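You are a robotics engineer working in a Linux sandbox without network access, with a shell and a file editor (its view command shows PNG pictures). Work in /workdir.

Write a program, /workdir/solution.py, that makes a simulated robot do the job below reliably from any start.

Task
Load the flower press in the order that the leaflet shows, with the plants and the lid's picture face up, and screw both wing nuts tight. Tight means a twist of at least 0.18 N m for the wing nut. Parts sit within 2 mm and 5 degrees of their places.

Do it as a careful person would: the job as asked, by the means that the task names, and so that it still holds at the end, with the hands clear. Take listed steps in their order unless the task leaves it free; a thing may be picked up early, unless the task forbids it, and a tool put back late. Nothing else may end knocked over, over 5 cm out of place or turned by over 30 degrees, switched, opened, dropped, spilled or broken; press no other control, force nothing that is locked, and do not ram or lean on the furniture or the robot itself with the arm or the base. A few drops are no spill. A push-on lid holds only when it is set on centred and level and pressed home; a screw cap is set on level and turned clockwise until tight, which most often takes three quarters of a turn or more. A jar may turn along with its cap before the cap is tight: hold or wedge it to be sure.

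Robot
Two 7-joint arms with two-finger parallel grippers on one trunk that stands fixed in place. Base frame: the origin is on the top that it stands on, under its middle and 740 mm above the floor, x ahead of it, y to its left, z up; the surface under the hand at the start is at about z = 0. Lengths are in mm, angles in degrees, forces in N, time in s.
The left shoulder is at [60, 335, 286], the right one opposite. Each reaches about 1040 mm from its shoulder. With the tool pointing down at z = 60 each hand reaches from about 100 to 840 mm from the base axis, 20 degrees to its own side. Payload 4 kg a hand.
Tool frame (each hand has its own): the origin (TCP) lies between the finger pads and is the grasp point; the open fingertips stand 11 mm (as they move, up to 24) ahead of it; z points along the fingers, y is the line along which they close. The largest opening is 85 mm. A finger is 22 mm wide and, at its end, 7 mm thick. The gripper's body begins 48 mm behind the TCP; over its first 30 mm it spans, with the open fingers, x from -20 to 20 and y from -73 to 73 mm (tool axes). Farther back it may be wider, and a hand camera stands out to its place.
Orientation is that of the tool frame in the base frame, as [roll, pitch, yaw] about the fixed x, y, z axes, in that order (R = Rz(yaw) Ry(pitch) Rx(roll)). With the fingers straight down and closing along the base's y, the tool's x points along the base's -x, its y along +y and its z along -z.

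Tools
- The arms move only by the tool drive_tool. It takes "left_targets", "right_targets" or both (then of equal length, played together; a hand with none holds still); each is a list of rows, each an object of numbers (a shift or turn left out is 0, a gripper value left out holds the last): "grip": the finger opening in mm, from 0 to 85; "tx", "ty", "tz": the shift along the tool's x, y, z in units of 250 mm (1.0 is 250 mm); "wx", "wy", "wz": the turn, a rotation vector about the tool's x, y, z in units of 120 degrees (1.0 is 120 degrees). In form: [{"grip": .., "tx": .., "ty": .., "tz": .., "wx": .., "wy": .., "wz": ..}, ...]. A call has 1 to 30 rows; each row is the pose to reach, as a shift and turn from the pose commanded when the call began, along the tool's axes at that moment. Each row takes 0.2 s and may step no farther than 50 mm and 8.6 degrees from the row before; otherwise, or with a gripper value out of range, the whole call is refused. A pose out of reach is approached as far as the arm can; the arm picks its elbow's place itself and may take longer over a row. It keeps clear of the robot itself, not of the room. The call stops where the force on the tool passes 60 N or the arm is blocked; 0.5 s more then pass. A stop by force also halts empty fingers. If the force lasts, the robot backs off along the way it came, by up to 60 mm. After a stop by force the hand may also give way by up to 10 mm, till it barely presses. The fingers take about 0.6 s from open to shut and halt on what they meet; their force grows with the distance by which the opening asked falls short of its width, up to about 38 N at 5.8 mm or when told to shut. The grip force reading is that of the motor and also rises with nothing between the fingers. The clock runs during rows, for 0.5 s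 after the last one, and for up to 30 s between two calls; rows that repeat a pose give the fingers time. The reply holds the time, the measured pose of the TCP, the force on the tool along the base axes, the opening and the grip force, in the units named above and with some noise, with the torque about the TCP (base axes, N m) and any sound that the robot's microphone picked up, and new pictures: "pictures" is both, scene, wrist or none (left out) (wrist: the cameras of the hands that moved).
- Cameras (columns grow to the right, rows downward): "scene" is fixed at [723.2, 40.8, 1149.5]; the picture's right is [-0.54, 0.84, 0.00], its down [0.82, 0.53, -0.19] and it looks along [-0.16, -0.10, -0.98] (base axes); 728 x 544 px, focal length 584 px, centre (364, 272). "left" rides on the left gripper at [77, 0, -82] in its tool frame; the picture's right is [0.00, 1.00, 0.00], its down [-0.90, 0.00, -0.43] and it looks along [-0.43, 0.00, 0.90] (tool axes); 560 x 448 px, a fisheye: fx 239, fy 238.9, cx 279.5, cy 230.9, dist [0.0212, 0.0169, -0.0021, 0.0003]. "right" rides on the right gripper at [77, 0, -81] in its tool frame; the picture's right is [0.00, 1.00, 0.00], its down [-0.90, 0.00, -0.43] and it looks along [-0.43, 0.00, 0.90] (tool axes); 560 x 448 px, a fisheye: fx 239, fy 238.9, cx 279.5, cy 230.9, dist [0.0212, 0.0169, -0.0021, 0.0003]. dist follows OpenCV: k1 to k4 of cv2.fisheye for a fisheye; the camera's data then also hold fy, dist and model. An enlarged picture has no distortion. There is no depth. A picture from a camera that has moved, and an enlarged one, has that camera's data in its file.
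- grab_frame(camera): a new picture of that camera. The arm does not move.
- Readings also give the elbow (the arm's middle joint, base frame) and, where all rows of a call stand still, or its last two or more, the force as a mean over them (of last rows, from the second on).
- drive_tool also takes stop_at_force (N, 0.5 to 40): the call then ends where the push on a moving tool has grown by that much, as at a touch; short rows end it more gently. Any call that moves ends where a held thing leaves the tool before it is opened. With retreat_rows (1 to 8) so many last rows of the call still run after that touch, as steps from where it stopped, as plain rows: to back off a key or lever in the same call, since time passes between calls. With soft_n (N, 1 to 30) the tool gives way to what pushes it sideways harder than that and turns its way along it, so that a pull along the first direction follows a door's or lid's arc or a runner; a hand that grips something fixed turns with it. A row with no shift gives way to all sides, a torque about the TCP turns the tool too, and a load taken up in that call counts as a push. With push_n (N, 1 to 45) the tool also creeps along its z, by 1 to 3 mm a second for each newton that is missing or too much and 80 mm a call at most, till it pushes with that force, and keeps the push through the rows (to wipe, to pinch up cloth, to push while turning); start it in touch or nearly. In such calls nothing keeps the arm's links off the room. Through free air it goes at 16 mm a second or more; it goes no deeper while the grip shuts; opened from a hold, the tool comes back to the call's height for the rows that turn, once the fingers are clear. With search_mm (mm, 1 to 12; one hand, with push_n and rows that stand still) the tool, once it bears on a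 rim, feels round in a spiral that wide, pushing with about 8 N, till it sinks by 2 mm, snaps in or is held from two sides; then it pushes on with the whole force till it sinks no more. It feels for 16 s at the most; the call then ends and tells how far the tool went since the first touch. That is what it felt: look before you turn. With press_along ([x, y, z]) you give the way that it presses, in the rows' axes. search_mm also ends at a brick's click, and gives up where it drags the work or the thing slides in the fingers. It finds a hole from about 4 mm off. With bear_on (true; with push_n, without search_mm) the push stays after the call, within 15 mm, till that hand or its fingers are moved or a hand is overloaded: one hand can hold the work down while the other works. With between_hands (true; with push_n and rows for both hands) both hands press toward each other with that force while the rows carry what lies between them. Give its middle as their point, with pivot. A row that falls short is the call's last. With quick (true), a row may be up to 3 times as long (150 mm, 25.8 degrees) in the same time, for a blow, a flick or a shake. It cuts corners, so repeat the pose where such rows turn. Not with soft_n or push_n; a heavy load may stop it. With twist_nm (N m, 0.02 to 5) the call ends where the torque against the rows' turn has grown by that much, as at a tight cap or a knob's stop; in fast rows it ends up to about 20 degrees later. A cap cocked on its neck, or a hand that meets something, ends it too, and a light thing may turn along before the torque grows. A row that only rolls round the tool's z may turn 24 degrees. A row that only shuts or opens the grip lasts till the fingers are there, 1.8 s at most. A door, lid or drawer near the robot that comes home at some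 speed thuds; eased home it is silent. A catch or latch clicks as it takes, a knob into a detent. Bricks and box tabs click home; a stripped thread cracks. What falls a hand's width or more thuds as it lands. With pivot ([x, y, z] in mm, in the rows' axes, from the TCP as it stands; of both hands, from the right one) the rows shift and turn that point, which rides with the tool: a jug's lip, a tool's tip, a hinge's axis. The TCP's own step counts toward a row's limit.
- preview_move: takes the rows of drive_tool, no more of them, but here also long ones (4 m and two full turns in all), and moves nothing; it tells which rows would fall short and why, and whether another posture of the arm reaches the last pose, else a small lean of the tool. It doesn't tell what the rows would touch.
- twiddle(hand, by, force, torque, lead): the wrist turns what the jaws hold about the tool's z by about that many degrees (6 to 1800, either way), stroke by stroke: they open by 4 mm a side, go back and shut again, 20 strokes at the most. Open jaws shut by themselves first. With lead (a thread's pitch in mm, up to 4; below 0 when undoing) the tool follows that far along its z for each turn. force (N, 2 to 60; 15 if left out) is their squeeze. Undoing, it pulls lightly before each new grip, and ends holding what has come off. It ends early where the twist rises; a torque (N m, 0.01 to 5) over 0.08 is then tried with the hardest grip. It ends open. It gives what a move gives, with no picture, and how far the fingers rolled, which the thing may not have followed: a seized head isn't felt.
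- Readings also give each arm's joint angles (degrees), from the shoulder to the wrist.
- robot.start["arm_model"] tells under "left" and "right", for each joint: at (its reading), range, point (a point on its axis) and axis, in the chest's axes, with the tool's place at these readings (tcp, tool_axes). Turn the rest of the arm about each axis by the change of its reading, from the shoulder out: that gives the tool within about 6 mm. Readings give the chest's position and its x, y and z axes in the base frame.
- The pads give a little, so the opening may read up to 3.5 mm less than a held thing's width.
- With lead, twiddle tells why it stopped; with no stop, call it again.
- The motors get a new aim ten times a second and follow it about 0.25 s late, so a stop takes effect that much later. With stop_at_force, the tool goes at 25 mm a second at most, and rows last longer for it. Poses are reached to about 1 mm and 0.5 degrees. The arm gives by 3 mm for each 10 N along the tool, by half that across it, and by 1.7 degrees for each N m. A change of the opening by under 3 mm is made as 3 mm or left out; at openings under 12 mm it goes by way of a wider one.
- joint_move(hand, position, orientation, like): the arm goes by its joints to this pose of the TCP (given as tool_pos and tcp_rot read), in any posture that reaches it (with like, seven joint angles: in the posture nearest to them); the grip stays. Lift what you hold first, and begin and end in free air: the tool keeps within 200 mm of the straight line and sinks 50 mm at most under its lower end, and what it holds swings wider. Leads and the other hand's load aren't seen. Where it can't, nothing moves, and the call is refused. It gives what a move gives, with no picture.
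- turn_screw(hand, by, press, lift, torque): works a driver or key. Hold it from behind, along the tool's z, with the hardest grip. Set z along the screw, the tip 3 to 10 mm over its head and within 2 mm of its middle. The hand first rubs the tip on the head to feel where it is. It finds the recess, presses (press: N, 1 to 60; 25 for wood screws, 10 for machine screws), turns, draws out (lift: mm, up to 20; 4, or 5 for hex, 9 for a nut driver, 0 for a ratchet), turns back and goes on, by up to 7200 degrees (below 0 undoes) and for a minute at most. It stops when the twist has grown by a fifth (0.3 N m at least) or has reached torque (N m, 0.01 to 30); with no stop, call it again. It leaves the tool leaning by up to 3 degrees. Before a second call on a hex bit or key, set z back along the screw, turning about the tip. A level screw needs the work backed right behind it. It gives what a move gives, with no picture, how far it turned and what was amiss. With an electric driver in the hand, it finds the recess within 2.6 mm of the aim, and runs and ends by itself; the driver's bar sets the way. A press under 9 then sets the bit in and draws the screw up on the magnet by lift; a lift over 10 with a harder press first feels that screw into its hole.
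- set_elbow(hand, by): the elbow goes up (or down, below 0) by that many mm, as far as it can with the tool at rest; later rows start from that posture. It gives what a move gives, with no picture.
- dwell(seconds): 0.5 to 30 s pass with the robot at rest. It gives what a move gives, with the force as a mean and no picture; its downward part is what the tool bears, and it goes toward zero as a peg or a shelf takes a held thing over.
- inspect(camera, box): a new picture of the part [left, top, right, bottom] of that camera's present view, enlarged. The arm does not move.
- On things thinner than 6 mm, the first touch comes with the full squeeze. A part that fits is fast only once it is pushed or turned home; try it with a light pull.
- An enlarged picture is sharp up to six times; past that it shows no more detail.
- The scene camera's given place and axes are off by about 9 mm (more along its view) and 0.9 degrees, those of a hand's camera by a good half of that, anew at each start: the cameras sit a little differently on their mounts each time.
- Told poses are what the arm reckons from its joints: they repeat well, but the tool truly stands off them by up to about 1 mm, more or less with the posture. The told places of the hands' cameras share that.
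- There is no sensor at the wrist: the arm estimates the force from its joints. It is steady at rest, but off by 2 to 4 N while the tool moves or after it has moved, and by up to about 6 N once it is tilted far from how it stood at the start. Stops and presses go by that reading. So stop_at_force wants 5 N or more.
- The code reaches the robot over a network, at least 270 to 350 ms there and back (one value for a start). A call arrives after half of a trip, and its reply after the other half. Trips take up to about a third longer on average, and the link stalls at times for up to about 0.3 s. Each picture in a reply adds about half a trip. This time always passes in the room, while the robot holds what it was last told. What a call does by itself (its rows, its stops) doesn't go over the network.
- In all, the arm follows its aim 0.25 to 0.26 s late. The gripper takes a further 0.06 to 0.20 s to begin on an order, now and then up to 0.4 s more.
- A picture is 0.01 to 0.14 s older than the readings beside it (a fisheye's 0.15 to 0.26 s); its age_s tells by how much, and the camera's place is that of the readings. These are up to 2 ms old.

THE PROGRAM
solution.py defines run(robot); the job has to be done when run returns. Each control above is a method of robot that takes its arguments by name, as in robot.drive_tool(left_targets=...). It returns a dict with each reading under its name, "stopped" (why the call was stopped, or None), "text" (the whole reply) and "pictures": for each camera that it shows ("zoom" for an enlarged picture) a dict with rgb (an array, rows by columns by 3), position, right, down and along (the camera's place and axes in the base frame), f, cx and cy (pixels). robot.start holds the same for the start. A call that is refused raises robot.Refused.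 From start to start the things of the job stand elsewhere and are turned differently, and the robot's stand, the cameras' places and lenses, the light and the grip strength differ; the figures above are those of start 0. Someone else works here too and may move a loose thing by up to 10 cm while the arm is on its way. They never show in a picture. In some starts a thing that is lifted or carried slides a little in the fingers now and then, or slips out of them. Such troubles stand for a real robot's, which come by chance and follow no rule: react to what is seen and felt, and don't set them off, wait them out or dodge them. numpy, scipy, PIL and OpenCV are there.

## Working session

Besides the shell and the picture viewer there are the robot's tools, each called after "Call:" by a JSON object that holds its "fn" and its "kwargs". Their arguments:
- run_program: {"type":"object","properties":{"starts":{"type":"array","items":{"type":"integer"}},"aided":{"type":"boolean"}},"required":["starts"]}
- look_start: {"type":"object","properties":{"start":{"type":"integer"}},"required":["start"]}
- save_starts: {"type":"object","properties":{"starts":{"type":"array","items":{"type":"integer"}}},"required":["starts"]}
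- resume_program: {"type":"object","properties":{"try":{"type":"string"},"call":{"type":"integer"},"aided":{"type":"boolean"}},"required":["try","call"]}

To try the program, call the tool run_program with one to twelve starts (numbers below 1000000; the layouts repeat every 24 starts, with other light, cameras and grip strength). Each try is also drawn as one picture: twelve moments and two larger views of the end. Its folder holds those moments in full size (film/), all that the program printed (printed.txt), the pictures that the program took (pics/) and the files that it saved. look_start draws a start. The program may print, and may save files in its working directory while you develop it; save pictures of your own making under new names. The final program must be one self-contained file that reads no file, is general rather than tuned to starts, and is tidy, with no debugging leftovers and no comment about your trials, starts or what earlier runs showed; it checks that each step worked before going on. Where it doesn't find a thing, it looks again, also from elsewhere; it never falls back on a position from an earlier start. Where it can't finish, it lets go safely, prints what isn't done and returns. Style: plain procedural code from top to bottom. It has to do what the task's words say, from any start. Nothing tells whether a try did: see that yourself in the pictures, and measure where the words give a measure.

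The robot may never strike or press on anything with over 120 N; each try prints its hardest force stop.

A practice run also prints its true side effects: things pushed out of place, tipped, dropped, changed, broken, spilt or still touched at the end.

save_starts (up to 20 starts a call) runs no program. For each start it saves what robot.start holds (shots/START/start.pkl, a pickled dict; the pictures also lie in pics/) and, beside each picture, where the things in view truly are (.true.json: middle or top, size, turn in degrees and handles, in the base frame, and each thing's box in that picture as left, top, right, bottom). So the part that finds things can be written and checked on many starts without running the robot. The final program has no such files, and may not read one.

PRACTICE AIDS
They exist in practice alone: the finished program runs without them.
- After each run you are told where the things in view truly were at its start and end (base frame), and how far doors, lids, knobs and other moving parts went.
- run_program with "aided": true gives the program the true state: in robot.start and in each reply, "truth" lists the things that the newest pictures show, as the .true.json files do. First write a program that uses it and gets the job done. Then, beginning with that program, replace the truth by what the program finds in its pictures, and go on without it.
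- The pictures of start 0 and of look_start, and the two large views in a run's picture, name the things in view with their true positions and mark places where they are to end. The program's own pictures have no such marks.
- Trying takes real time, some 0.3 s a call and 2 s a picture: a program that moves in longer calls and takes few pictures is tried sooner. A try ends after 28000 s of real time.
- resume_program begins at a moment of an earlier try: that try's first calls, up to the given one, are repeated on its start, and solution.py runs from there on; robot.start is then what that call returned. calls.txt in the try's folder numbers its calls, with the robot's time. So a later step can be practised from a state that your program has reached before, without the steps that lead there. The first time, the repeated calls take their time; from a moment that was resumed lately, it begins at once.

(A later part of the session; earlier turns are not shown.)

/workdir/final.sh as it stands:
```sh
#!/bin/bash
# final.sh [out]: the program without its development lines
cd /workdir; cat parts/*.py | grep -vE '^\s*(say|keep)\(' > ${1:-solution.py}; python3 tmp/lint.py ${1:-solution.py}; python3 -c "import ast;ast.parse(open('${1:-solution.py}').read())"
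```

```bash
cd /workdir; cut -c1-170 runs/050_start126/log.txt | head -n 120; grep -o "daisy sheet board[^;]*" runs/049_start126/printed.txt
```

```text
   #3 drive r [462.4, -110.0, 165.2] [179.9, 0.1, 165.0] F[0.8, -1.1, 0.3] M[-0.09, -0.2, 0.06] w85.3/0.0 J[0, 37, -46, 96, 30, 61, 110]  
[5 1014s]   try nut [ 290. -213.   12.] 0.6
   #6 drive r [348.0, -295.1, 105.1] [180.0, -0.1, 89.9] F[1.2, 0.4, 0.1] M[-0.13, 0.04, -0.02] w85.3/0.1 J[-15, 21, -26, 131, 17, 32, 65]  
   #8 drive r [414.0, -280.2, 105.2] [-179.9, -0.1, 90.0] F[-1.7, 0.6, -0.5] M[-0.34, -0.37, -0.06] w85.3/0.1 J[-11, 27, -25, 119, 18, 38, 64]  
   #10 drive r [283.3, -279.7, 105.6] [180.0, 0.0, 89.9] F[2.4, 1.0, -0.1] M[-0.17, 0.11, 0.11] w85.3/0.0 J[-12, 15, -29, 141, 15, 27, 60]  
   #12 drive r [348.9, -224.7, 105.6] [-179.9, 0.0, 90.0] F[-1.4, -0.9, -0.5] M[0.04, -0.35, -0.07] w85.3/0.0 J[-1, 22, -27, 128, 18, 34, 51]  
[13 1028s] part nut [ 284.59 -217.13    6.21] 89.11 -16.16 0.64
[13 1028s] pinch (np.float64(32.93153387420684),) 14.0 0.0 [-3.53  0.12 25.21]
   #14 drive r [297.0, -217.2, 73.9] [179.8, 14.2, -0.4] F[-0.1, 0.7, 0.9] M[-0.36, -0.13, 0.05] w41.6/0.0 J[16, 28, -5, 126, -4, 39, -18]  
   #15 drive r [292.5, -217.2, 53.9] [179.8, 14.2, -0.3] F[-0.5, 1.1, 0.3] M[-0.19, -0.19, 0.17] w41.6/0.1 J[16, 31, -5, 128, -4, 34, -18]  
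[16 1044s] check nut [-1.16  0.53 -0.04] 0.63
   #17 drive r [288.9, -216.7, 46.1] [179.8, 14.2, -0.3] F[-0.1, 2.0, 1.2] M[-0.32, -0.23, 0.18] w41.6/0.1 J[16, 32, -5, 129, -4, 33, -18]  
   #18 drive r [290.2, -216.7, 45.2] [179.8, 14.2, -0.3] F[-0.2, 1.9, 0.5] M[-0.31, -0.13, 0.05] w41.6/0.1 J[16, 32, -5, 129, -4, 32, -18]  
   #19 drive r [290.0, -218.2, 46.0] [-179.8, 13.6, 0.2] F[-0.7, 1.3, -0.5] M[-0.26, -0.27, -0.03] w41.6/0.0 J[16, 32, -6, 129, -4, 32, -17]  
   #20 drive r [289.9, -217.6, 45.1] [-179.7, 14.2, 0.2] F[0.0, 1.0, 0.5] M[-0.35, -0.1, 0.06] w41.6/0.0 J[15, 32, -6, 129, -4, 32, -17]  
   #21 drive r [287.7, -216.9, 28.7] [-179.6, 13.9, 0.2] F[0.6, 0.9, -0.2] M[-0.27, -0.04, 0.09] w41.6/0.1 J[16, 35, -6, 130, -4, 28, -17] {'stop_at_force': 6} stopped in
   TEXT stopped in row 7 (right hand): the force on the tool changed by as much as was asked; the commanded pose now lies on the row's line, as far along as the tool got
[21 1052s] reached [ 1.81 -0.59  0.8 ]
   #22 drive r [288.2, -216.2, 33.3] [-179.8, 13.8, 0.2] F[0.3, 2.1, 11.1] M[-0.35, -0.05, 0.0] w15.1/45.2 J[16, 34, -6, 130, -4, 29, -17]  
   #23 drive r [287.4, -216.5, 43.6] [-179.7, 13.9, 0.2] F[0.9, 0.1, -1.5] M[-0.03, 0.16, -0.13] w15.1/44.7 J[16, 32, -6, 130, -4, 31, -17]  
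   #24 drive r [324.8, -215.5, 66.0] [-177.4, 10.3, 26.5] F[-0.9, 1.8, 0.9] M[-0.39, -0.27, -0.04] w0.0/33.6 J[14, 30, -10, 124, 5, 37, -1]  stopped in row 5 (right hand)
   TEXT stopped in row 5 (right hand): the held thing left the tool; the commanded pose is now the measured one
   #25 drive r [375.5, -215.2, 153.4] [179.8, 0.1, 118.9] F[-0.3, 0.9, 1.0] M[-0.29, -0.36, -0.12] w84.8/0.0 J[-7, 20, -34, 119, 16, 45, 82]  
   #26 drive r [400.1, -215.6, 164.8] [179.8, -0.1, 165.0] F[0.0, 1.2, 0.2] M[-0.27, -0.11, 0.04] w84.8/0.1 J[-17, 25, -47, 114, 23, 51, 123]  
[28 1063s]   try nut [ 298.8 -225.5   12. ] 0.68
   #29 drive r [361.5, -307.7, 104.8] [-179.9, -0.3, 89.9] F[1.1, 1.1, 1.4] M[-0.33, -0.03, 0.08] w84.8/0.1 J[-14, 21, -23, 129, 15, 32, 70]  
   #31 drive r [427.2, -292.5, 104.9] [-179.9, -0.2, 90.0] F[-0.7, 0.5, 0.5] M[-0.38, -0.39, 0.0] w84.8/0.0 J[-11, 28, -22, 117, 16, 38, 69]  
   #33 drive r [297.2, -292.9, 105.2] [-180.0, -0.2, 90.0] F[1.4, 0.7, -1.4] M[-0.2, -0.04, 0.07] w84.8/0.1 J[-12, 15, -25, 139, 13, 28, 67]  
   #35 drive r [362.3, -237.6, 104.9] [-179.9, -0.2, 89.9] F[0.0, 0.3, -0.5] M[-0.21, -0.14, 0.02] w84.8/0.2 J[-2, 23, -23, 126, 15, 34, 57]  
[36 1075s] part nut [ 298.37 -228.76    7.23] 81.49 23.2 0.59
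[36 1075s] pinch (np.float64(19.563873365892693),) 0.0 20.0 [-6.58  6.93 25.42]
   #37 drive r [303.5, -226.4, 78.8] [179.9, 0.1, 19.9] F[0.4, 0.6, 0.5] M[-0.24, 0.03, -0.02] w28.1/0.1 J[20, 21, -4, 137, 4, 22, -7]  
   #38 drive r [303.9, -226.4, 57.9] [179.9, 0.1, 19.9] F[-0.2, 1.0, 1.1] M[-0.33, -0.08, 0.24] w28.1/0.1 J[20, 25, -3, 139, 5, 17, -8]  
[39 1091s] check nut [-0.56  0.23 -0.03] 0.63
   #40 drive r [303.1, -226.2, 49.7] [179.9, 0.1, 19.9] F[0.1, 0.6, 1.0] M[-0.16, -0.07, 0.02] w28.1/0.0 J[21, 26, -3, 139, 5, 15, -8]  
   #41 drive r [303.4, -225.9, 32.7] [179.8, 0.1, 19.9] F[0.7, 1.0, 1.4] M[-0.39, 0.04, -0.01] w28.1/0.0 J[22, 30, -2, 140, 5, 11, -9] {'stop_at_force': 6} stopped in row
   TEXT stopped in row 7 (right hand): the force on the tool changed by as much as was asked; the commanded pose now lies on the row's line, as far along as the tool got
[41 1096s] reached [ 0.   -0.43  0.97]
   #42 drive r [306.0, -225.4, 37.1] [179.8, -0.2, 19.9] F[2.4, 1.1, 12.2] M[-0.27, -0.19, 0.12] w0.0/34.8 J[22, 29, -2, 140, 5, 12, -9]  
[42 1097s] MISSED 0.0 19.56
   #43 drive r [305.9, -225.4, 37.0] [179.8, -0.2, 19.9] F[-0.2, 0.9, 0.0] M[-0.26, -0.14, 0.0] w28.1/0.1 J[22, 29, -2, 140, 5, 12, -9]  
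   #44 drive r [303.7, -225.6, 83.2] [180.0, 0.1, 19.9] F[0.2, 0.9, -0.8] M[-0.27, -0.2, 0.07] w28.1/0.1 J[20, 20, -4, 137, 4, 23, -7]  
   #45 drive r [362.3, -308.2, 104.9] [179.9, -0.2, 89.8] F[-1.0, 2.2, -0.2] M[-0.5, -0.26, -0.11] w85.3/0.2 J[-15, 21, -23, 129, 15, 32, 70]  
   #47 drive r [427.5, -292.9, 104.7] [179.9, -0.2, 89.8] F[-0.4, 0.8, 0.3] M[-0.3, -0.28, 0.02] w85.3/0.0 J[-11, 28, -22, 117, 16, 38, 68]  
   #49 drive r [296.8, -293.0, 105.1] [179.8, -0.2, 89.8] F[1.5, 1.0, 0.6] M[-0.3, 0.15, -0.06] w85.3/0.2 J[-12, 15, -25, 139, 14, 27, 66]  
   #51 drive r [362.1, -237.6, 104.9] [-180.0, -0.1, 90.2] F[0.4, -0.5, 0.1] M[0.03, -0.2, -0.1] w85.3/0.1 J[-2, 23, -23, 126, 16, 34, 57]  
[52 1111s] part nut [ 301.83 -231.23    6.17] 90.62 -15.01 0.7
[52 1111s] pinch (np.float64(31.712090809836894),) 0.0 -10.0 [ 2.97  0.84 26.71]
   #53 drive r [308.9, -233.7, 104.5] [-180.0, -0.2, -2.1] F[2.1, 0.3, 1.6] M[-0.12, 0.28, 0.0] w40.0/0.1 J[22, 16, 1, 136, 0, 28, -23]  
   #54 drive r [305.1, -234.1, 77.3] [-179.9, 0.1, -9.9] F[-0.2, 0.6, 1.7] M[-0.31, -0.31, 0.11] w40.0/0.1 J[23, 21, 2, 138, -2, 22, -28]  
   #55 drive r [305.1, -233.9, 56.3] [-179.9, 0.1, -9.9] F[1.4, 1.0, 2.3] M[-0.25, -0.06, 0.08] w40.0/0.0 J[22, 25, 2, 139, -3, 16, -28]  
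[56 1128s] check nut [-0.77  0.68 -0.02] 0.64
   #57 drive r [303.9, -233.6, 48.4] [-179.9, 0.1, -9.9] F[1.0, 0.7, 1.1] M[-0.25, 0.07, 0.12] w40.0/0.1 J[22, 26, 2, 140, -3, 14, -28]  
   #58 drive r [304.5, -233.0, 31.5] [180.0, 0.1, -9.9] F[-0.2, 1.3, 1.0] M[-0.29, -0.21, 0.04] w40.0/0.1 J[22, 30, 1, 140, -4, 10, -28] {'stop_at_force': 6} stopped in r
   TEXT stopped in row 7 (right hand): the force on the tool changed by as much as was asked; the commanded pose now lies on the row's line, as far along as the tool got
[58 1132s] reached [ 0.54 -0.27  1.31]
   #59 drive r [305.6, -232.7, 36.1] [-179.8, 0.1, -9.9] F[0.6, 0.1, 13.6] M[-0.13, -0.03, -0.01] w0.0/34.8 J[22, 29, 1, 140, -4, 11, -28]  
[59 1134s] MISSED 0.0 31.71
   #60 drive r [305.1, -232.9, 36.4] [-179.9, 0.1, -9.9] F[0.2, 0.7, 1.1] M[-0.21, -0.23, 0.03] w40.0/0.1 J[22, 29, 1, 140, -4, 11, -28]  
   #61 drive r [304.5, -232.7, 81.6] [-179.9, 0.0, -9.9] F[1.3, 1.0, -0.7] M[-0.19, 0.01, -0.14] w40.0/0.1 J[23, 20, 3, 138, -3, 22, -28]  
   #62 drive r [365.5, -310.6, 105.0] [180.0, -0.3, 90.1] F[-0.8, 1.6, -1.0] M[-0.41, -0.12, 0.0] w85.3/0.0 J[-15, 22, -23, 128, 15, 33, 71]  
   #64 drive r [430.4, -295.6, 104.9] [180.0, -0.2, 90.0] F[0.1, 0.8, 0.5] M[-0.26, -0.22, 0.06] w85.3/0.1 J[-11, 28, -22, 117, 16, 38, 69]  
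   #66 drive r [300.2, -295.8, 105.0] [179.9, -0.2, 90.0] F[0.2, 1.6, 0.6] M[-0.23, -0.16, 0.09] w85.3/0.0 J[-13, 16, -25, 139, 14, 28, 67]  
   #68 drive r [365.3, -240.3, 104.6] [180.0, -0.2, 90.0] F[-0.3, 0.6, -0.1] M[-0.2, -0.12, -0.05] w85.3/0.0 J[-2, 23, -23, 126, 16, 34, 58]  
[69 1149s] part nut [ 300.38 -229.04    6.13] 90.86 -14.86 0.71
[69 1149s] pinch (np.float64(33.042494318450025),) 0.0 0.0 [ 9.76  0.17 27.13]
   #70 drive r [297.4, -230.3, 77.8] [-180.0, 0.0, 0.0] F[0.2, 0.5, 1.2] M[-0.14, -0.11, -0.02] w41.6/0.1 J[23, 20, 0, 139, 0, 21, -22]  
   #71 drive r [297.3, -230.2, 56.8] [-180.0, 0.0, 0.1] F[-0.3, 0.1, 0.5] M[-0.06, -0.27, 0.1] w41.6/0.0 J[23, 24, 0, 140, 0, 16, -22]  
[72 1165s] check nut [-0.84  0.8  -0.02] 0.7
   #73 drive r [296.8, -228.9, 49.0] [-180.0, 0.0, 0.1] F[0.3, 1.0, 1.7] M[-0.29, -0.12, 0.09] w41.6/0.0 J[23, 26, 0, 141, 0, 13, -22]  
   #74 drive r [296.3, -229.3, 27.8] [-180.0, 0.0, 0.1] F[1.0, 1.1, 0.8] M[-0.23, 0.0, 0.05] w41.6/0.1 J[23, 30, 0, 142, 0, 8, -22] {'stop_at_force': 6} 
[74 1170s] reached [-0.28  0.04  5.35]
   #75 drive r [298.6, -227.4, 33.2] [-179.4, -0.6, 0.2] F[0.1, 3.2, 13.1] M[0.01, -0.18, 0.07] w15.1/44.7 J[22, 29, -1, 142, 0, 8, -22]  
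   #76 drive r [296.7, -229.4, 42.2] [-180.0, 0.0, 0.1] F[0.4, 1.2, -1.0] M[-0.29, -0.13, -0.02] w15.1/44.7 J[23, 27, 0, 141, 0, 12, -22]  
   #77 drive r [413.7, -212.1, 66.0] [-180.0, 0.1, 89.7] F[-1.4, 0.1, -0.8] M[-0.22, -0.43, -0.02] w15.1/45.1 J[0, 34, -26, 118, 26, 33, 46]  
   #78 drive r [413.3, -211.9, 108.0] [180.0, 0.1, 90.1] F[-0.4, 0.4, -0.6] M[-0.13, -0.28, -0.11] w15.1/45.3 J[-4, 29, -30, 116, 22, 40, 50]  
[79 1178s] bolt [ 1.34 -0.47  0.  ] 0.6
[79 1178s] stand 90.89 [432.4  -92.3   78.09] 6.53
   #80 drive r [431.8, -92.0, 84.1] [-180.0, 0.1, 90.2] F[0.7, 0.1, 0.9] M[-0.13, -0.15, 0.14] w15.1/44.2 J[15, 38, -27, 104, 24, 44, 36]  
   #81 drive r [432.8, -92.4, 83.3] [-180.0, 0.1, 90.1] F[0.3, -0.3, 1.6] M[-0.14, -0.03, 0.04] w15.1/44.6 J[14, 38, -27, 104, 24, 44, 36] {'stop_at_force': 5} stopped in
   TEXT stopped in row 4 (right hand): the force on the tool changed by as much as was asked; the commanded pose now lies on the row's line, as far along as the tool got
   #82 drive r [432.9, -92.3, 83.3] [-180.0, 0.1, 90.1] F[0.5, 0.0, 1.5] M[-0.14, -0.05, 0.04] w15.1/44.7 J[14, 38, -27, 104, 24, 44, 36]  
[82 1185s] stood [0.5  0.   5.21]
   #83 drive r [432.8, -92.3, 83.2] [-180.0, 0.1, 90.1] F[0.5, 0.1, 1.1] M[-0.14, -0.05, -0.02] w27.5/0.1 J[14, 38, -27, 104, 24, 44, 36]  
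   #84 drive r [432.6, -92.4, 133.5] [-180.0, 0.1, 90.1] F[0.6, 0.7, -1.0] M[-0.22, -0.13, -0.18] w27.5/0.1 J[12, 33, -30, 101, 20, 51, 39]  
   #85 drive r [430.9, -168.9, 104.3] [180.0, -0.2, 89.8] F[0.8, 1.7, 1.0] M[-0.34, -0.03, 0.03] w85.3/0.2 J[3, 32, -29, 111, 22, 42, 46]  
   #87 drive r [495.9, -154.0, 104.9] [-179.9, -0.1, 89.8] F[-0.9, 0.0, 0.5] M[0.01, -0.38, 0.01] w85.3/0.0 J[4, 38, -28, 98, 22, 49, 48]  
   #89 drive r [365.7, -153.0, 104.5] [179.9, -0.1, 89.8] F[1.8, 1.1, -0.5] M[-0.17, 0.07, -0.04] w85.3/0.1 J[8, 27, -29, 120, 21, 38, 38]  
   #91 drive r [431.2, -98.9, 104.7] [-179.9, -0.1, 89.8] F[-0.4, -0.6, 0.6] M[-0.05, -0.27, 0.03] w85.3/0.0 J[13, 35, -28, 104, 22, 46, 38]  
[92 1197s] part nut [430.71 -92.31  58.62] 88.73 2.62 0.25
   #93 drive r [434.2, -154.3, 104.6] [180.0, -0.2, 89.7] F[-0.6, 1.3, 0.0] M[-0.28, -0.17, 0.02] w85.3/0.1 J[5, 33, -28, 109, 22, 43, 44]  
   #95 drive r [499.3, -138.6, 104.8] [-179.9, -0.1, 89.8] F[-1.2, 1.5, -1.0] M[-0.29, -0.33, -0.15] w85.3/0.1 J[6, 39, -28, 96, 22, 50, 47]  
   #97 drive r [368.8, -138.8, 105.1] [179.9, -0.1, 89.8] F[0.6, 0.7, 0.5] M[-0.19, -0.03, 0.13] w85.3/0.1 J[10, 28, -29, 118, 21, 39, 37]  
   #99 drive r [434.2, -83.4, 104.6] [-179.9, -0.1, 89.8] F[-0.7, 0.5, -0.3] M[-0.25, -0.33, 0.08] w85.3/0.0 J[15, 36, -27, 102, 22, 47, 37]  
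[100 1217s] part nut [436.12 -74.88  56.01] 90.87 15.15 0.68
[100 1217s] wings (33.3,) 0.0 138.11 [ 0.   0.  17.9]
   #101 drive r [430.4, -70.8, 118.5] [179.6, -0.1, 137.8] F[-0.1, -0.2, 0.0] M[0.0, -0.3, -0.07] w41.6/0.0 J[8, 39, -41, 100, 31, 52, 75]  
   #102 drive r [430.6, -70.5, 97.9] [179.8, -0.1, 138.2] F[0.5, 0.8, 1.1] M[-0.19, -0.11, 0.1] w41.6/0.1 J[10, 41, -39, 102, 33, 50, 74]  
[103 1232s] check nut [ 0.26  0.73 -0.12] 0.68
   #104 drive r [431.4, -69.3, 89.9] [179.7, -0.1, 138.2] F[0.3, 0.1, 0.1] M[-0.18, -0.34, 0.04] w41.6/0.0 J[10, 42, -39, 102, 33, 48, 74]  
   #105 drive r [431.1, -68.9, 72.1] [179.8, -0.1, 138.2] F[0.6, 1.1, 1.9] M[-0.28, -0.05, 0.07] w41.6/0.1 J[11, 43, -37, 102, 35, 46, 72] {'stop_at_force': 6} stopped in
   TEXT stopped in row 7 (right hand): the force on the tool changed by as much as was asked; the commanded pose now lies on the row's line, as far along as the tool got
[105 1236s] reached [0.54 0.32 1.71]
   #106 drive r [431.3, -69.5, 73.3] [179.8, 0.0, 138.1] F[0.8, 0.0, 3.4] M[-0.15, -0.07, -0.05] w33.5/44.6 J[11, 43, -37, 102, 35, 46, 72]  
   #107 drive r [431.0, -69.0, 85.8] [179.8, 0.0, 138.1] F[1.3, 0.7, 0.2] M[-0.19, -0.05, 0.01] w33.5/44.9 J[10, 42, -38, 102, 34, 48, 73]  
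   #108 drive r [415.1, -212.9, 107.9] [179.8, 0.2, 90.1] F[-0.6, 1.4, 0.1] M[-0.26, -0.15, 0.04] w33.5/44.9 J[-3, 29, -29, 116, 21, 40, 51]  
[109 1242s] bolt [-0.08 -0.48  0.  ] 0.63
   #110 set_e r [415.0, -213.2, 107.9] [179.8, 0.1, 90.2] F[-0.8, 1.4, -0.1] M[-0.29, -0.17, 0.02] w33.5/44.6 J[3, 27, -21, 116, 15, 39, 57] {'hand': 'right', 'by': 300} 
   TEXT right hand out of reach, approached as far as the arm can: row 1
[111 1244s]   firm 0.6
[111 1244s] inhand nut [-15.43   0.97  16.15] [1.03 1.04 0.11] [-0.1   0.27 -1.15] 0.6
[111 1244s] stand 4.18 [ 415.56 -115.98   67.  ] 0.47
   #112 drive r [415.6, -116.6, 72.7] [-171.2, -85.8, 81.3] F[3.0, 0.9, 0.7] M[-0.25, 0.05, 0.36] w33.5/44.7 J[-58, 102, -61, 112, -3, 32, 123]  
   #113 drive r [415.1, -116.6, 67.1] [-170.9, -86.2, 81.1] F[4.3, 2.1, 1.0] M[-0.26, 0.04, 0.69] w33.5/44.9 J[-58, 103, -61, 111, -3, 33, 123] {'stop_at_force': 5} stopp
   TEXT stopped in row 7 (right hand): the force on the tool changed by as much as was asked; the commanded pose now lies on the row's line, as far along as the tool got
   #114 drive r [415.1, -116.6, 67.1] [-170.9, -86.2, 81.1] F[4.2, 2.2, 0.8] M[-0.24, 0.04, 0.68] w33.5/44.5 J[-58, 103, -61, 111, -3, 33, 123]  
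[114 1252s] stood [-0.46 -0.62  0.1 ]
   #115 drive r [415.1, -116.6, 67.1] [-170.8, -86.2, 81.1] F[4.2, 2.1, 0.6] M[-0.27, 0.04, 0.7] w45.1/0.1 J[-58, 103, -61, 111, -3, 33, 123]  
   #116 drive r [415.3, -116.2, 117.9] [179.8, 0.2, 89.9] F[0.8, 0.8, 0.4] M[-0.25, -0.12, -0.01] w45.1/0.1 J[20, 30, -16, 108, 12, 44, 48]  
   #117 drive r [414.1, -180.5, 105.2] [179.8, 0.2, 89.9] F[0.7, 2.1, -0.1] M[-0.5, -0.03, -0.07] w85.3/0.0 J[12, 28, -14, 115, 11, 39, 56]  
```

```bash
cd /workdir; ./final.sh; cp solution.py tmp/solution_final_b.py; rm -rf tmp/parts_051; cp -r parts tmp/parts_051; wc solution.py; grep -nE "say\(|keep\(|traceback|pickle|open\(" solution.py
```

```text
never called run
['aim', 'busy', 'fitted', 'holding', 'joints', 'lens', 'missed', 'models', 'moment', 'mount', 'plates', 'pose', 'press', 'refusals', 'robot', 'seat', 'shifted', 'squeeze', 'stack', 'taken from', 'tip', 'width']
 2025 12322 95002 solution.py
```

Call:
{"fn": "run_program", "kwargs": {"starts": [159,160,161,162,163,164,165,166,167,168,169,170]}}

```text
start 159: the program ran to its end; ended at 1341 s after 693 calls; force stops 0; side effects: none; picture: runs/051_start159/film.png
truly, at the start (base frame, mm): flower press base middle [488.0, 2.0, 30.0], turned 100.0 degrees; corrugated card middle [467.0, -249.0, 20.0], turned 87.0 degrees; daisy sheet middle [631.0, -257.0, 20.0], turned 87.0 degrees; blotter middle [385.0, -245.0, 20.0], turned 87.0 degrees; corrugated card middle [638.0, 276.0, 20.0], turned 86.0 degrees; fern sheet middle [474.0, 286.0, 20.0], turned 86.0 degrees; blotter middle [556.0, 281.0, 20.0], turned 86.0 degrees; corrugated card middle [549.0, -253.0, 20.0], turned 87.0 degrees; press lid middle [401.0, 252.0, 24.0], turned 99.0 degrees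; brass washer middle [587.0, -388.0, 20.0], turned 87.0 degrees; brass washer middle [609.0, 411.0, 20.0], turned 86.0 degrees; wing nut middle [479.0, -385.0, 16.0], turned -5.0 degrees; wing nut middle [534.0, 416.0, 19.0], turned 176.0 degrees; daisy sheet board middle [507.0, -278.0, 11.0], turned 87.0 degrees; flower press leaflet middle [210.0, -32.0, 133.0], turned 93.0 degrees; fern sheet board middle [517.0, 311.0, 11.0], turned 86.0 degrees
truly, at the end (base frame, mm): flower press base middle [489.0, 3.0, 30.0], turned 99.0 degrees; corrugated card middle [490.0, 3.0, 16.0], turned 99.0 degrees; daisy sheet middle [490.0, 2.0, 19.0], turned 99.0 degrees; blotter middle [490.0, 3.0, 22.0], turned 99.0 degrees; corrugated card middle [490.0, 3.0, 36.0], turned 99.0 degrees; fern sheet middle [490.0, 2.0, 29.0], turned 99.0 degrees; blotter middle [490.0, 2.0, 32.0], turned 99.0 degrees; corrugated card middle [490.0, 2.0, 26.0], turned 98.0 degrees; press lid middle [490.0, 3.0, 44.0], turned 99.0 degrees; brass washer middle [502.0, -77.0, 51.0], turned 80.0 degrees; brass washer middle [477.0, 84.0, 51.0], turned 79.0 degrees; wing nut middle [502.0, -78.0, 62.0], turned -148.0 degrees; wing nut middle [477.0, 84.0, 62.0], turned 76.0 degrees; fern sheet board middle [518.0, 311.0, 11.0], turned 86.0 degrees; daisy sheet board middle [507.0, -278.0, 11.0], turned 87.0 degrees
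The press is loaded and both wing nuts are tight.

start 160: the program ran to its end; ended at 1301 s after 693 calls; force stops 0; side effects: none; picture: runs/051_start160/film.png
truly, at the start (base frame, mm): flower press base middle [454.0, -12.0, 30.0], turned 104.0 degrees; corrugated card middle [472.0, -262.0, 20.0], turned 88.0 degrees; daisy sheet middle [636.0, -269.0, 20.0], turned 88.0 degrees; blotter middle [390.0, -259.0, 20.0], turned 88.0 degrees; corrugated card middle [631.0, 280.0, 20.0], turned 92.0 degrees; fern sheet middle [467.0, 273.0, 20.0], turned 92.0 degrees; blotter middle [549.0, 276.0, 20.0], turned 92.0 degrees; corrugated card middle [554.0, -266.0, 20.0], turned 88.0 degrees; press lid middle [385.0, 269.0, 24.0], turned 92.0 degrees; brass washer middle [593.0, -400.0, 20.0], turned 88.0 degrees; brass washer middle [588.0, 411.0, 20.0], turned 92.0 degrees; wing nut middle [480.0, -414.0, 16.0], turned 33.0 degrees; wing nut middle [482.0, 423.0, 15.0], turned 26.0 degrees; daisy sheet board middle [512.0, -291.0, 11.0], turned 88.0 degrees; fern sheet board middle [507.0, 301.0, 11.0], turned 92.0 degrees; flower press leaflet middle [227.0, 15.0, 133.0], turned 89.0 degrees
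truly, at the end (base frame, mm): flower press base middle [457.0, -11.0, 30.0], turned 101.0 degrees; corrugated card middle [458.0, -11.0, 16.0], turned 101.0 degrees; daisy sheet middle [457.0, -10.0, 19.0], turned 101.0 degrees; blotter middle [458.0, -11.0, 22.0], turned 101.0 degrees; corrugated card middle [456.0, -11.0, 36.0], turned 101.0 degrees; fern sheet middle [456.0, -11.0, 29.0], turned 101.0 degrees; blotter middle [457.0, -10.0, 32.0], turned 101.0 degrees; corrugated card middle [457.0, -12.0, 26.0], turned 101.0 degrees; press lid middle [456.0, -11.0, 44.0], turned 101.0 degrees; brass washer middle [473.0, -92.0, 51.0], turned 84.0 degrees; brass washer middle [440.0, 69.0, 51.0], turned 90.0 degrees; wing nut middle [473.0, -92.0, 62.0], turned -142.0 degrees; wing nut middle [441.0, 69.0, 62.0], turned 75.0 degrees; fern sheet board middle [507.0, 301.0, 11.0], turned 92.0 degrees; daisy sheet board middle [512.0, -291.0, 11.0], turned 88.0 degrees
The press is loaded and both wing nuts are tight.

start 161: the program ran to its end; ended at 1611 s after 852 calls; force stops 0; side effects: none; picture: runs/051_start161/film.png
truly, at the start (base frame, mm): flower press base middle [472.0, 65.0, 30.0], turned 80.0 degrees; corrugated card middle [425.0, -246.0, 20.0], turned 94.0 degrees; daisy sheet middle [589.0, -234.0, 20.0], turned 94.0 degrees; blotter middle [343.0, -252.0, 20.0], turned 94.0 degrees; corrugated card middle [578.0, 313.0, 20.0], turned 90.0 degrees; fern sheet middle [414.0, 313.0, 20.0], turned 90.0 degrees; blotter middle [496.0, 313.0, 20.0], turned 90.0 degrees; corrugated card middle [507.0, -240.0, 20.0], turned 94.0 degrees; press lid middle [257.0, 363.0, 12.0], turned 46.0 degrees; brass washer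 middle [561.0, -369.0, 20.0], turned 94.0 degrees; brass washer middle [540.0, 446.0, 20.0], turned 90.0 degrees; wing nut middle [614.0, -364.0, 16.0], turned 59.0 degrees; wing nut middle [488.0, 481.0, 7.0], turned -145.0 degrees; daisy sheet board middle [468.0, -270.0, 11.0], turned 94.0 degrees; fern sheet board middle [455.0, 340.0, 11.0], turned 90.0 degrees; flower press leaflet middle [161.0, 33.0, 133.0], turned 88.0 degrees
truly, at the end (base frame, mm): flower press base middle [446.0, 70.0, 30.0], turned 79.0 degrees; corrugated card middle [446.0, 70.0, 26.0], turned 79.0 degrees; daisy sheet middle [446.0, 70.0, 19.0], turned 79.0 degrees; blotter middle [446.0, 69.0, 22.0], turned 78.0 degrees; corrugated card middle [447.0, 69.0, 36.0], turned 79.0 degrees; fern sheet middle [447.0, 70.0, 29.0], turned 79.0 degrees; blotter middle [446.0, 70.0, 32.0], turned 79.0 degrees; corrugated card middle [446.0, 70.0, 16.0], turned 78.0 degrees; press lid middle [447.0, 69.0, 44.0], turned -101.0 degrees; brass washer middle [430.0, -11.0, 51.0], turned 95.0 degrees; brass washer middle [463.0, 150.0, 51.0], turned 89.0 degrees; wing nut middle [430.0, -10.0, 62.0], turned -171.0 degrees; wing nut middle [462.0, 150.0, 62.0], turned -95.0 degrees; fern sheet board middle [455.0, 340.0, 11.0], turned 90.0 degrees; daisy sheet board middle [468.0, -270.0, 11.0], turned 94.0 degrees
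The press is loaded and both wing nuts are tight.

start 162: the program ran to its end; ended at 1304 s after 704 calls; force stops 0; side effects: none; picture: runs/051_start162/film.png
truly, at the start (base frame, mm): flower press base middle [477.0, -51.0, 30.0], turned 103.0 degrees; corrugated card middle [413.0, -330.0, 20.0], turned 91.0 degrees; daisy sheet middle [577.0, -327.0, 20.0], turned 91.0 degrees; blotter middle [331.0, -331.0, 20.0], turned 91.0 degrees; corrugated card middle [576.0, 209.0, 20.0], turned 88.0 degrees; fern sheet middle [412.0, 214.0, 20.0], turned 88.0 degrees; blotter middle [494.0, 211.0, 20.0], turned 88.0 degrees; corrugated card middle [495.0, -329.0, 20.0], turned 91.0 degrees; press lid middle [262.0, 234.0, 18.0], turned 9.0 degrees; brass washer middle [542.0, -461.0, 20.0], turned 91.0 degrees; brass washer middle [542.0, 343.0, 20.0], turned 88.0 degrees; wing nut middle [623.0, -479.0, 10.0], turned -104.0 degrees; wing nut middle [382.0, 343.0, 15.0], turned 78.0 degrees; daisy sheet board middle [455.0, -356.0, 11.0], turned 91.0 degrees; fern sheet board middle [454.0, 239.0, 11.0], turned 88.0 degrees; flower press leaflet middle [160.0, -33.0, 133.0], turned 89.0 degrees
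truly, at the end (base frame, mm): flower press base middle [483.0, -49.0, 30.0], turned 100.0 degrees; corrugated card middle [483.0, -49.0, 26.0], turned 100.0 degrees; daisy sheet middle [483.0, -50.0, 19.0], turned 100.0 degrees; blotter middle [483.0, -49.0, 22.0], turned 100.0 degrees; corrugated card middle [483.0, -49.0, 36.0], turned 101.0 degrees; fern sheet middle [483.0, -48.0, 29.0], turned 100.0 degrees; blotter middle [484.0, -49.0, 32.0], turned 101.0 degrees; corrugated card middle [483.0, -49.0, 16.0], turned 100.0 degrees; press lid middle [483.0, -49.0, 44.0], turned -79.0 degrees; brass washer middle [498.0, -130.0, 51.0], turned 89.0 degrees; brass washer middle [467.0, 31.0, 51.0], turned 85.0 degrees; wing nut middle [498.0, -129.0, 62.0], turned 40.0 degrees; wing nut middle [468.0, 32.0, 62.0], turned 75.0 degrees; daisy sheet board middle [455.0, -356.0, 11.0], turned 91.0 degrees; fern sheet board middle [454.0, 239.0, 11.0], turned 88.0 degrees
The press is loaded and both wing nuts are tight.

start 163: the program ran to its end; ended at 1343 s after 723 calls; force stops 0; side effects: none; picture: runs/051_start163/film.png
truly, at the start (base frame, mm): flower press base middle [484.0, -3.0, 30.0], turned 88.0 degrees; corrugated card middle [470.0, -285.0, 20.0], turned 94.0 degrees; daisy sheet middle [633.0, -274.0, 20.0], turned 94.0 degrees; blotter middle [388.0, -291.0, 20.0], turned 94.0 degrees; corrugated card middle [628.0, 263.0, 20.0], turned 90.0 degrees; fern sheet middle [464.0, 263.0, 20.0], turned 90.0 degrees; blotter middle [546.0, 263.0, 20.0], turned 90.0 degrees; corrugated card middle [552.0, -280.0, 20.0], turned 94.0 degrees; press lid middle [382.0, 263.0, 24.0], turned 90.0 degrees; brass washer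 middle [604.0, -410.0, 20.0], turned 94.0 degrees; brass washer middle [590.0, 396.0, 20.0], turned 90.0 degrees; wing nut middle [654.0, -414.0, 16.0], turned 55.0 degrees; wing nut middle [463.0, 430.0, 7.0], turned -111.0 degrees; fern sheet board middle [505.0, 290.0, 11.0], turned 90.0 degrees; daisy sheet board middle [513.0, -309.0, 11.0], turned 94.0 degrees; flower press leaflet middle [219.0, -56.0, 133.0], turned 93.0 degrees
truly, at the end (base frame, mm): flower press base middle [487.0, -2.0, 30.0], turned 87.0 degrees; corrugated card middle [487.0, -2.0, 16.0], turned 87.0 degrees; daisy sheet middle [486.0, -1.0, 19.0], turned 87.0 degrees; blotter middle [488.0, -1.0, 22.0], turned 87.0 degrees; corrugated card middle [488.0, -1.0, 36.0], turned 87.0 degrees; fern sheet middle [488.0, -1.0, 29.0], turned 87.0 degrees; blotter middle [487.0, -3.0, 32.0], turned 86.0 degrees; corrugated card middle [487.0, -1.0, 26.0], turned 87.0 degrees; press lid middle [488.0, -2.0, 44.0], turned 87.0 degrees; brass washer middle [482.0, -83.0, 51.0], turned 94.0 degrees; brass washer middle [492.0, 80.0, 51.0], turned 90.0 degrees; wing nut middle [483.0, -83.0, 62.0], turned -177.0 degrees; wing nut middle [492.0, 80.0, 62.0], turned 76.0 degrees; daisy sheet board middle [513.0, -309.0, 11.0], turned 94.0 degrees; fern sheet board middle [504.0, 288.0, 11.0], turned 90.0 degrees
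The press is loaded and both wing nuts are tight.

start 164: the program ran to its end; ended at 1331 s after 701 calls; force stops 0; side effects: none; picture: runs/051_start164/film.png
truly, at the start (base frame, mm): flower press base middle [479.0, -8.0, 30.0], turned 96.0 degrees; corrugated card middle [474.0, -266.0, 20.0], turned 91.0 degrees; daisy sheet middle [638.0, -264.0, 20.0], turned 91.0 degrees; blotter middle [392.0, -267.0, 20.0], turned 91.0 degrees; corrugated card middle [631.0, 265.0, 20.0], turned 92.0 degrees; fern sheet middle [467.0, 260.0, 20.0], turned 92.0 degrees; blotter middle [549.0, 262.0, 20.0], turned 92.0 degrees; corrugated card middle [556.0, -265.0, 20.0], turned 91.0 degrees; press lid middle [385.0, 257.0, 24.0], turned 92.0 degrees; brass washer middle [601.0, -397.0, 20.0], turned 91.0 degrees; brass washer middle [589.0, 397.0, 20.0], turned 92.0 degrees; wing nut middle [514.0, -434.0, 6.0], turned 20.0 degrees; wing nut middle [432.0, 399.0, 16.0], turned 127.0 degrees; daisy sheet board middle [515.0, -292.0, 11.0], turned 91.0 degrees; flower press leaflet middle [207.0, -35.0, 133.0], turned 88.0 degrees; fern sheet board middle [507.0, 288.0, 11.0], turned 92.0 degrees
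truly, at the end (base frame, mm): flower press base middle [484.0, -8.0, 30.0], turned 93.0 degrees; corrugated card middle [484.0, -8.0, 16.0], turned 93.0 degrees; daisy sheet middle [483.0, -9.0, 19.0], turned 93.0 degrees; blotter middle [483.0, -9.0, 22.0], turned 93.0 degrees; corrugated card middle [484.0, -8.0, 36.0], turned 94.0 degrees; fern sheet middle [485.0, -8.0, 29.0], turned 93.0 degrees; blotter middle [485.0, -9.0, 32.0], turned 93.0 degrees; corrugated card middle [484.0, -8.0, 26.0], turned 93.0 degrees; press lid middle [484.0, -9.0, 44.0], turned 94.0 degrees; brass washer middle [488.0, -90.0, 51.0], turned 89.0 degrees; brass washer middle [478.0, 73.0, 51.0], turned 91.0 degrees; wing nut middle [489.0, -90.0, 62.0], turned -151.0 degrees; wing nut middle [479.0, 74.0, 62.0], turned 74.0 degrees; fern sheet board middle [507.0, 288.0, 11.0], turned 92.0 degrees; daisy sheet board middle [516.0, -292.0, 11.0], turned 91.0 degrees
The press is loaded and both wing nuts are tight.

start 165: the program ran to its end; ended at 1431 s after 780 calls; force stops 0; side effects: none; picture: runs/051_start165/film.png
truly, at the start (base frame, mm): flower press base middle [480.0, -34.0, 30.0], turned 85.0 degrees; corrugated card middle [422.0, -323.0, 20.0], turned 90.0 degrees; daisy sheet middle [586.0, -323.0, 20.0], turned 90.0 degrees; blotter middle [340.0, -323.0, 20.0], turned 90.0 degrees; corrugated card middle [577.0, 210.0, 20.0], turned 91.0 degrees; fern sheet middle [413.0, 207.0, 20.0], turned 91.0 degrees; blotter middle [495.0, 208.0, 20.0], turned 91.0 degrees; corrugated card middle [504.0, -323.0, 20.0], turned 90.0 degrees; press lid middle [284.0, 244.0, 20.0], turned 6.0 degrees; brass washer middle [548.0, -456.0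, 20.0], turned 90.0 degrees; brass washer middle [537.0, 342.0, 20.0], turned 91.0 degrees; wing nut middle [511.0, -452.0, 16.0], turned -148.0 degrees; wing nut middle [417.0, 359.0, 15.0], turned 26.0 degrees; fern sheet board middle [454.0, 234.0, 11.0], turned 91.0 degrees; daisy sheet board middle [463.0, -350.0, 11.0], turned 90.0 degrees; flower press leaflet middle [159.0, -50.0, 133.0], turned 89.0 degrees
truly, at the end (base frame, mm): flower press base middle [481.0, -35.0, 30.0], turned 82.0 degrees; corrugated card middle [480.0, -35.0, 26.0], turned 82.0 degrees; daisy sheet middle [481.0, -35.0, 19.0], turned 82.0 degrees; blotter middle [480.0, -35.0, 22.0], turned 83.0 degrees; corrugated card middle [482.0, -35.0, 36.0], turned 82.0 degrees; fern sheet middle [480.0, -34.0, 29.0], turned 82.0 degrees; blotter middle [481.0, -36.0, 32.0], turned 82.0 degrees; corrugated card middle [481.0, -35.0, 16.0], turned 83.0 degrees; press lid middle [482.0, -35.0, 44.0], turned -98.0 degrees; brass washer middle [470.0, -116.0, 51.0], turned 87.0 degrees; brass washer middle [492.0, 46.0, 51.0], turned 88.0 degrees; wing nut middle [470.0, -116.0, 62.0], turned 8.0 degrees; wing nut middle [492.0, 47.0, 62.0], turned 75.0 degrees; daisy sheet board middle [463.0, -350.0, 11.0], turned 90.0 degrees; fern sheet board middle [454.0, 234.0, 11.0], turned 91.0 degrees
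The press is loaded and both wing nuts are tight.

start 166: the program ran to its end; ended at 1434 s after 734 calls; force stops 0; side effects: none; picture: runs/051_start166/film.png
truly, at the start (base frame, mm): flower press base middle [461.0, 22.0, 30.0], turned 81.0 degrees; corrugated card middle [464.0, -263.0, 20.0], turned 90.0 degrees; daisy sheet middle [628.0, -263.0, 20.0], turned 90.0 degrees; blotter middle [382.0, -263.0, 20.0], turned 90.0 degrees; corrugated card middle [628.0, 263.0, 20.0], turned 90.0 degrees; fern sheet middle [464.0, 263.0, 20.0], turned 90.0 degrees; blotter middle [546.0, 263.0, 20.0], turned 90.0 degrees; corrugated card middle [546.0, -263.0, 20.0], turned 90.0 degrees; press lid middle [404.0, 273.0, 22.0], turned 90.0 degrees; brass washer middle [590.0, -396.0, 20.0], turned 90.0 degrees; brass washer middle [590.0, 396.0, 20.0], turned 90.0 degrees; wing nut middle [453.0, -450.0, 7.0], turned 110.0 degrees; wing nut middle [433.0, 426.0, 7.0], turned 20.0 degrees; fern sheet board middle [505.0, 290.0, 11.0], turned 90.0 degrees; daisy sheet board middle [505.0, -290.0, 11.0], turned 90.0 degrees; flower press leaflet middle [224.0, 12.0, 133.0], turned 89.0 degrees
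truly, at the end (base frame, mm): flower press base middle [464.0, 22.0, 30.0], turned 79.0 degrees; corrugated card middle [463.0, 22.0, 16.0], turned 80.0 degrees; daisy sheet middle [463.0, 22.0, 19.0], turned 79.0 degrees; blotter middle [463.0, 22.0, 22.0], turned 79.0 degrees; corrugated card middle [463.0, 22.0, 35.0], turned 79.0 degrees; fern sheet middle [464.0, 22.0, 29.0], turned 80.0 degrees; blotter middle [463.0, 23.0, 32.0], turned 79.0 degrees; corrugated card middle [463.0, 22.0, 26.0], turned 79.0 degrees; press lid middle [464.0, 22.0, 43.0], turned 79.0 degrees; brass washer middle [448.0, -58.0, 51.0], turned 88.0 degrees; brass washer middle [478.0, 103.0, 51.0], turned 91.0 degrees; wing nut middle [448.0, -59.0, 62.0], turned 155.0 degrees; wing nut middle [479.0, 103.0, 62.0], turned 128.0 degrees; fern sheet board middle [505.0, 290.0, 11.0], turned 90.0 degrees; daisy sheet board middle [505.0, -290.0, 11.0], turned 90.0 degrees
The press is loaded and both wing nuts are tight.

start 167: the program ran to its end; ended at 1480 s after 777 calls; force stops 0; side effects: none; picture: runs/051_start167/film.png
truly, at the start (base frame, mm): flower press base middle [490.0, 21.0, 30.0], turned 104.0 degrees; corrugated card middle [472.0, -264.0, 20.0], turned 90.0 degrees; daisy sheet middle [636.0, -265.0, 20.0], turned 90.0 degrees; blotter middle [390.0, -264.0, 20.0], turned 90.0 degrees; corrugated card middle [628.0, 263.0, 20.0], turned 90.0 degrees; fern sheet middle [464.0, 263.0, 20.0], turned 90.0 degrees; blotter middle [546.0, 263.0, 20.0], turned 90.0 degrees; corrugated card middle [554.0, -265.0, 20.0], turned 90.0 degrees; press lid middle [343.0, 316.0, 19.0], turned -132.0 degrees; brass washer middle [598.0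, -398.0, 20.0], turned 90.0 degrees; brass washer middle [590.0, 396.0, 20.0], turned 90.0 degrees; wing nut middle [669.0, -430.0, 7.0], turned 104.0 degrees; wing nut middle [515.0, 396.0, 19.0], turned -180.0 degrees; daisy sheet board middle [513.0, -291.0, 11.0], turned 90.0 degrees; fern sheet board middle [505.0, 290.0, 11.0], turned 90.0 degrees; flower press leaflet middle [212.0, -30.0, 133.0], turned 91.0 degrees
truly, at the end (base frame, mm): flower press base middle [493.0, 22.0, 30.0], turned 103.0 degrees; corrugated card middle [493.0, 22.0, 16.0], turned 103.0 degrees; daisy sheet middle [494.0, 22.0, 19.0], turned 103.0 degrees; blotter middle [493.0, 22.0, 22.0], turned 102.0 degrees; corrugated card middle [493.0, 22.0, 36.0], turned 103.0 degrees; fern sheet middle [493.0, 21.0, 29.0], turned 102.0 degrees; blotter middle [494.0, 22.0, 32.0], turned 102.0 degrees; corrugated card middle [494.0, 22.0, 26.0], turned 103.0 degrees; press lid middle [493.0, 22.0, 44.0], turned 103.0 degrees; brass washer middle [511.0, -57.0, 51.0], turned 88.0 degrees; brass washer middle [475.0, 102.0, 51.0], turned 87.0 degrees; wing nut middle [512.0, -58.0, 62.0], turned -148.0 degrees; wing nut middle [475.0, 102.0, 62.0], turned 76.0 degrees; fern sheet board middle [505.0, 290.0, 11.0], turned 90.0 degrees; daisy sheet board middle [513.0, -291.0, 11.0], turned 90.0 degrees
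The press is loaded and both wing nuts are tight.

start 168: the program ran to its end; ended at 1260 s after 673 calls; force stops 0; side effects: none; picture: runs/051_start168/film.png
truly, at the start (base frame, mm): flower press base middle [468.0, -55.0, 30.0], turned 116.0 degrees; corrugated card middle [422.0, -333.0, 20.0], turned 97.0 degrees; daisy sheet middle [585.0, -314.0, 20.0], turned 97.0 degrees; blotter middle [340.0, -342.0, 20.0], turned 97.0 degrees; corrugated card middle [585.0, 234.0, 20.0], turned 86.0 degrees; fern sheet middle [421.0, 244.0, 20.0], turned 86.0 degrees; blotter middle [503.0, 239.0, 20.0], turned 86.0 degrees; corrugated card middle [503.0, -323.0, 20.0], turned 97.0 degrees; press lid middle [284.0, 298.0, 18.0], turned 139.0 degrees; brass washer middle [562.0, -450.0, 20.0], turned 97.0 degrees; brass washer middle [556.0, 369.0, 20.0], turned 86.0 degrees; wing nut middle [489.0, -480.0, 16.0], turned 7.0 degrees; wing nut middle [400.0, 372.0, 15.0], turned -31.0 degrees; fern sheet board middle [464.0, 269.0, 11.0], turned 86.0 degrees; daisy sheet board middle [465.0, -355.0, 11.0], turned 97.0 degrees; flower press leaflet middle [162.0, -49.0, 133.0], turned 91.0 degrees
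truly, at the end (base frame, mm): flower press base middle [472.0, -54.0, 30.0], turned 112.0 degrees; corrugated card middle [473.0, -55.0, 26.0], turned 112.0 degrees; daisy sheet middle [473.0, -54.0, 19.0], turned 112.0 degrees; blotter middle [473.0, -54.0, 22.0], turned 112.0 degrees; corrugated card middle [472.0, -53.0, 36.0], turned 113.0 degrees; fern sheet middle [472.0, -54.0, 29.0], turned 112.0 degrees; blotter middle [472.0, -53.0, 32.0], turned 113.0 degrees; corrugated card middle [472.0, -54.0, 16.0], turned 112.0 degrees; press lid middle [471.0, -53.0, 44.0], turned 113.0 degrees; brass washer middle [503.0, -129.0, 51.0], turned 96.0 degrees; brass washer middle [440.0, 22.0, 51.0], turned 85.0 degrees; wing nut middle [503.0, -130.0, 62.0], turned -150.0 degrees; wing nut middle [441.0, 22.0, 62.0], turned 75.0 degrees; daisy sheet board middle [465.0, -355.0, 11.0], turned 97.0 degrees; fern sheet board middle [464.0, 269.0, 11.0], turned 86.0 degrees
The press is loaded and both wing nuts are tight.

start 169: the program ran to its end; ended at 1281 s after 696 calls; force stops 0; side effects: none; picture: runs/051_start169/film.png
truly, at the start (base frame, mm): flower press base middle [480.0, 34.0, 30.0], turned 105.0 degrees; corrugated card middle [467.0, -262.0, 20.0], turned 90.0 degrees; daisy sheet middle [631.0, -263.0, 20.0], turned 90.0 degrees; blotter middle [385.0, -261.0, 20.0], turned 90.0 degrees; corrugated card middle [628.0, 263.0, 20.0], turned 90.0 degrees; fern sheet middle [464.0, 263.0, 20.0], turned 90.0 degrees; blotter middle [546.0, 263.0, 20.0], turned 90.0 degrees; corrugated card middle [549.0, -262.0, 20.0], turned 90.0 degrees; press lid middle [382.0, 263.0, 24.0], turned 90.0 degrees; brass washer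 middle [592.0, -395.0, 20.0], turned 90.0 degrees; brass washer middle [590.0, 396.0, 20.0], turned 90.0 degrees; wing nut middle [517.0, -395.0, 19.0], turned 180.0 degrees; wing nut middle [420.0, 401.0, 16.0], turned 158.0 degrees; fern sheet board middle [505.0, 290.0, 11.0], turned 90.0 degrees; flower press leaflet middle [226.0, -67.0, 133.0], turned 92.0 degrees; daisy sheet board middle [508.0, -289.0, 11.0], turned 90.0 degrees
truly, at the end (base frame, mm): flower press base middle [485.0, 37.0, 30.0], turned 104.0 degrees; corrugated card middle [485.0, 37.0, 16.0], turned 104.0 degrees; daisy sheet middle [485.0, 37.0, 19.0], turned 104.0 degrees; blotter middle [485.0, 37.0, 22.0], turned 104.0 degrees; corrugated card middle [485.0, 37.0, 36.0], turned 104.0 degrees; fern sheet middle [485.0, 37.0, 29.0], turned 104.0 degrees; blotter middle [486.0, 37.0, 32.0], turned 104.0 degrees; corrugated card middle [485.0, 37.0, 26.0], turned 104.0 degrees; press lid middle [486.0, 37.0, 44.0], turned 104.0 degrees; brass washer middle [505.0, -43.0, 51.0], turned 88.0 degrees; brass washer middle [465.0, 116.0, 51.0], turned 89.0 degrees; wing nut middle [505.0, -43.0, 62.0], turned 48.0 degrees; wing nut middle [465.0, 116.0, 62.0], turned 76.0 degrees; fern sheet board middle [505.0, 290.0, 11.0], turned 90.0 degrees; daisy sheet board middle [508.0, -289.0, 11.0], turned 90.0 degrees
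The press is loaded and both wing nuts are tight.

start 170: the program ran to its end; ended at 1313 s after 697 calls; force stops 0; side effects: none; picture: runs/051_start170/film.png
truly, at the start (base frame, mm): flower press base middle [494.0, 1.0, 30.0], turned 78.0 degrees; corrugated card middle [469.0, -275.0, 20.0], turned 90.0 degrees; daisy sheet middle [633.0, -275.0, 20.0], turned 90.0 degrees; blotter middle [387.0, -275.0, 20.0], turned 90.0 degrees; corrugated card middle [628.0, 263.0, 20.0], turned 90.0 degrees; fern sheet middle [464.0, 263.0, 20.0], turned 90.0 degrees; blotter middle [546.0, 263.0, 20.0], turned 90.0 degrees; corrugated card middle [551.0, -275.0, 20.0], turned 90.0 degrees; press lid middle [382.0, 263.0, 24.0], turned 90.0 degrees; brass washer middle [595.0, -408.0, 20.0], turned 90.0 degrees; brass washer middle [590.0, 396.0, 20.0], turned 90.0 degrees; wing nut middle [477.0, -417.0, 16.0], turned -62.0 degrees; wing nut middle [545.0, 392.0, 16.0], turned -146.0 degrees; fern sheet board middle [505.0, 290.0, 11.0], turned 90.0 degrees; daisy sheet board middle [510.0, -302.0, 11.0], turned 90.0 degrees; flower press leaflet middle [212.0, 9.0, 133.0], turned 90.0 degrees
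truly, at the end (base frame, mm): flower press base middle [495.0, 2.0, 30.0], turned 76.0 degrees; corrugated card middle [495.0, 1.0, 16.0], turned 76.0 degrees; daisy sheet middle [495.0, 1.0, 19.0], turned 76.0 degrees; blotter middle [495.0, 1.0, 22.0], turned 76.0 degrees; corrugated card middle [495.0, 2.0, 35.0], turned 77.0 degrees; fern sheet middle [495.0, 2.0, 29.0], turned 76.0 degrees; blotter middle [495.0, 2.0, 32.0], turned 77.0 degrees; corrugated card middle [495.0, 1.0, 26.0], turned 76.0 degrees; press lid middle [495.0, 2.0, 43.0], turned 77.0 degrees; brass washer middle [476.0, -78.0, 51.0], turned 88.0 degrees; brass washer middle [513.0, 81.0, 51.0], turned 88.0 degrees; wing nut middle [476.0, -78.0, 62.0], turned 149.0 degrees; wing nut middle [514.0, 81.0, 62.0], turned 60.0 degrees; daisy sheet board middle [510.0, -302.0, 11.0], turned 90.0 degrees; fern sheet board middle [505.0, 290.0, 11.0], turned 90.0 degrees
The press is loaded and both wing nuts are tight.
```

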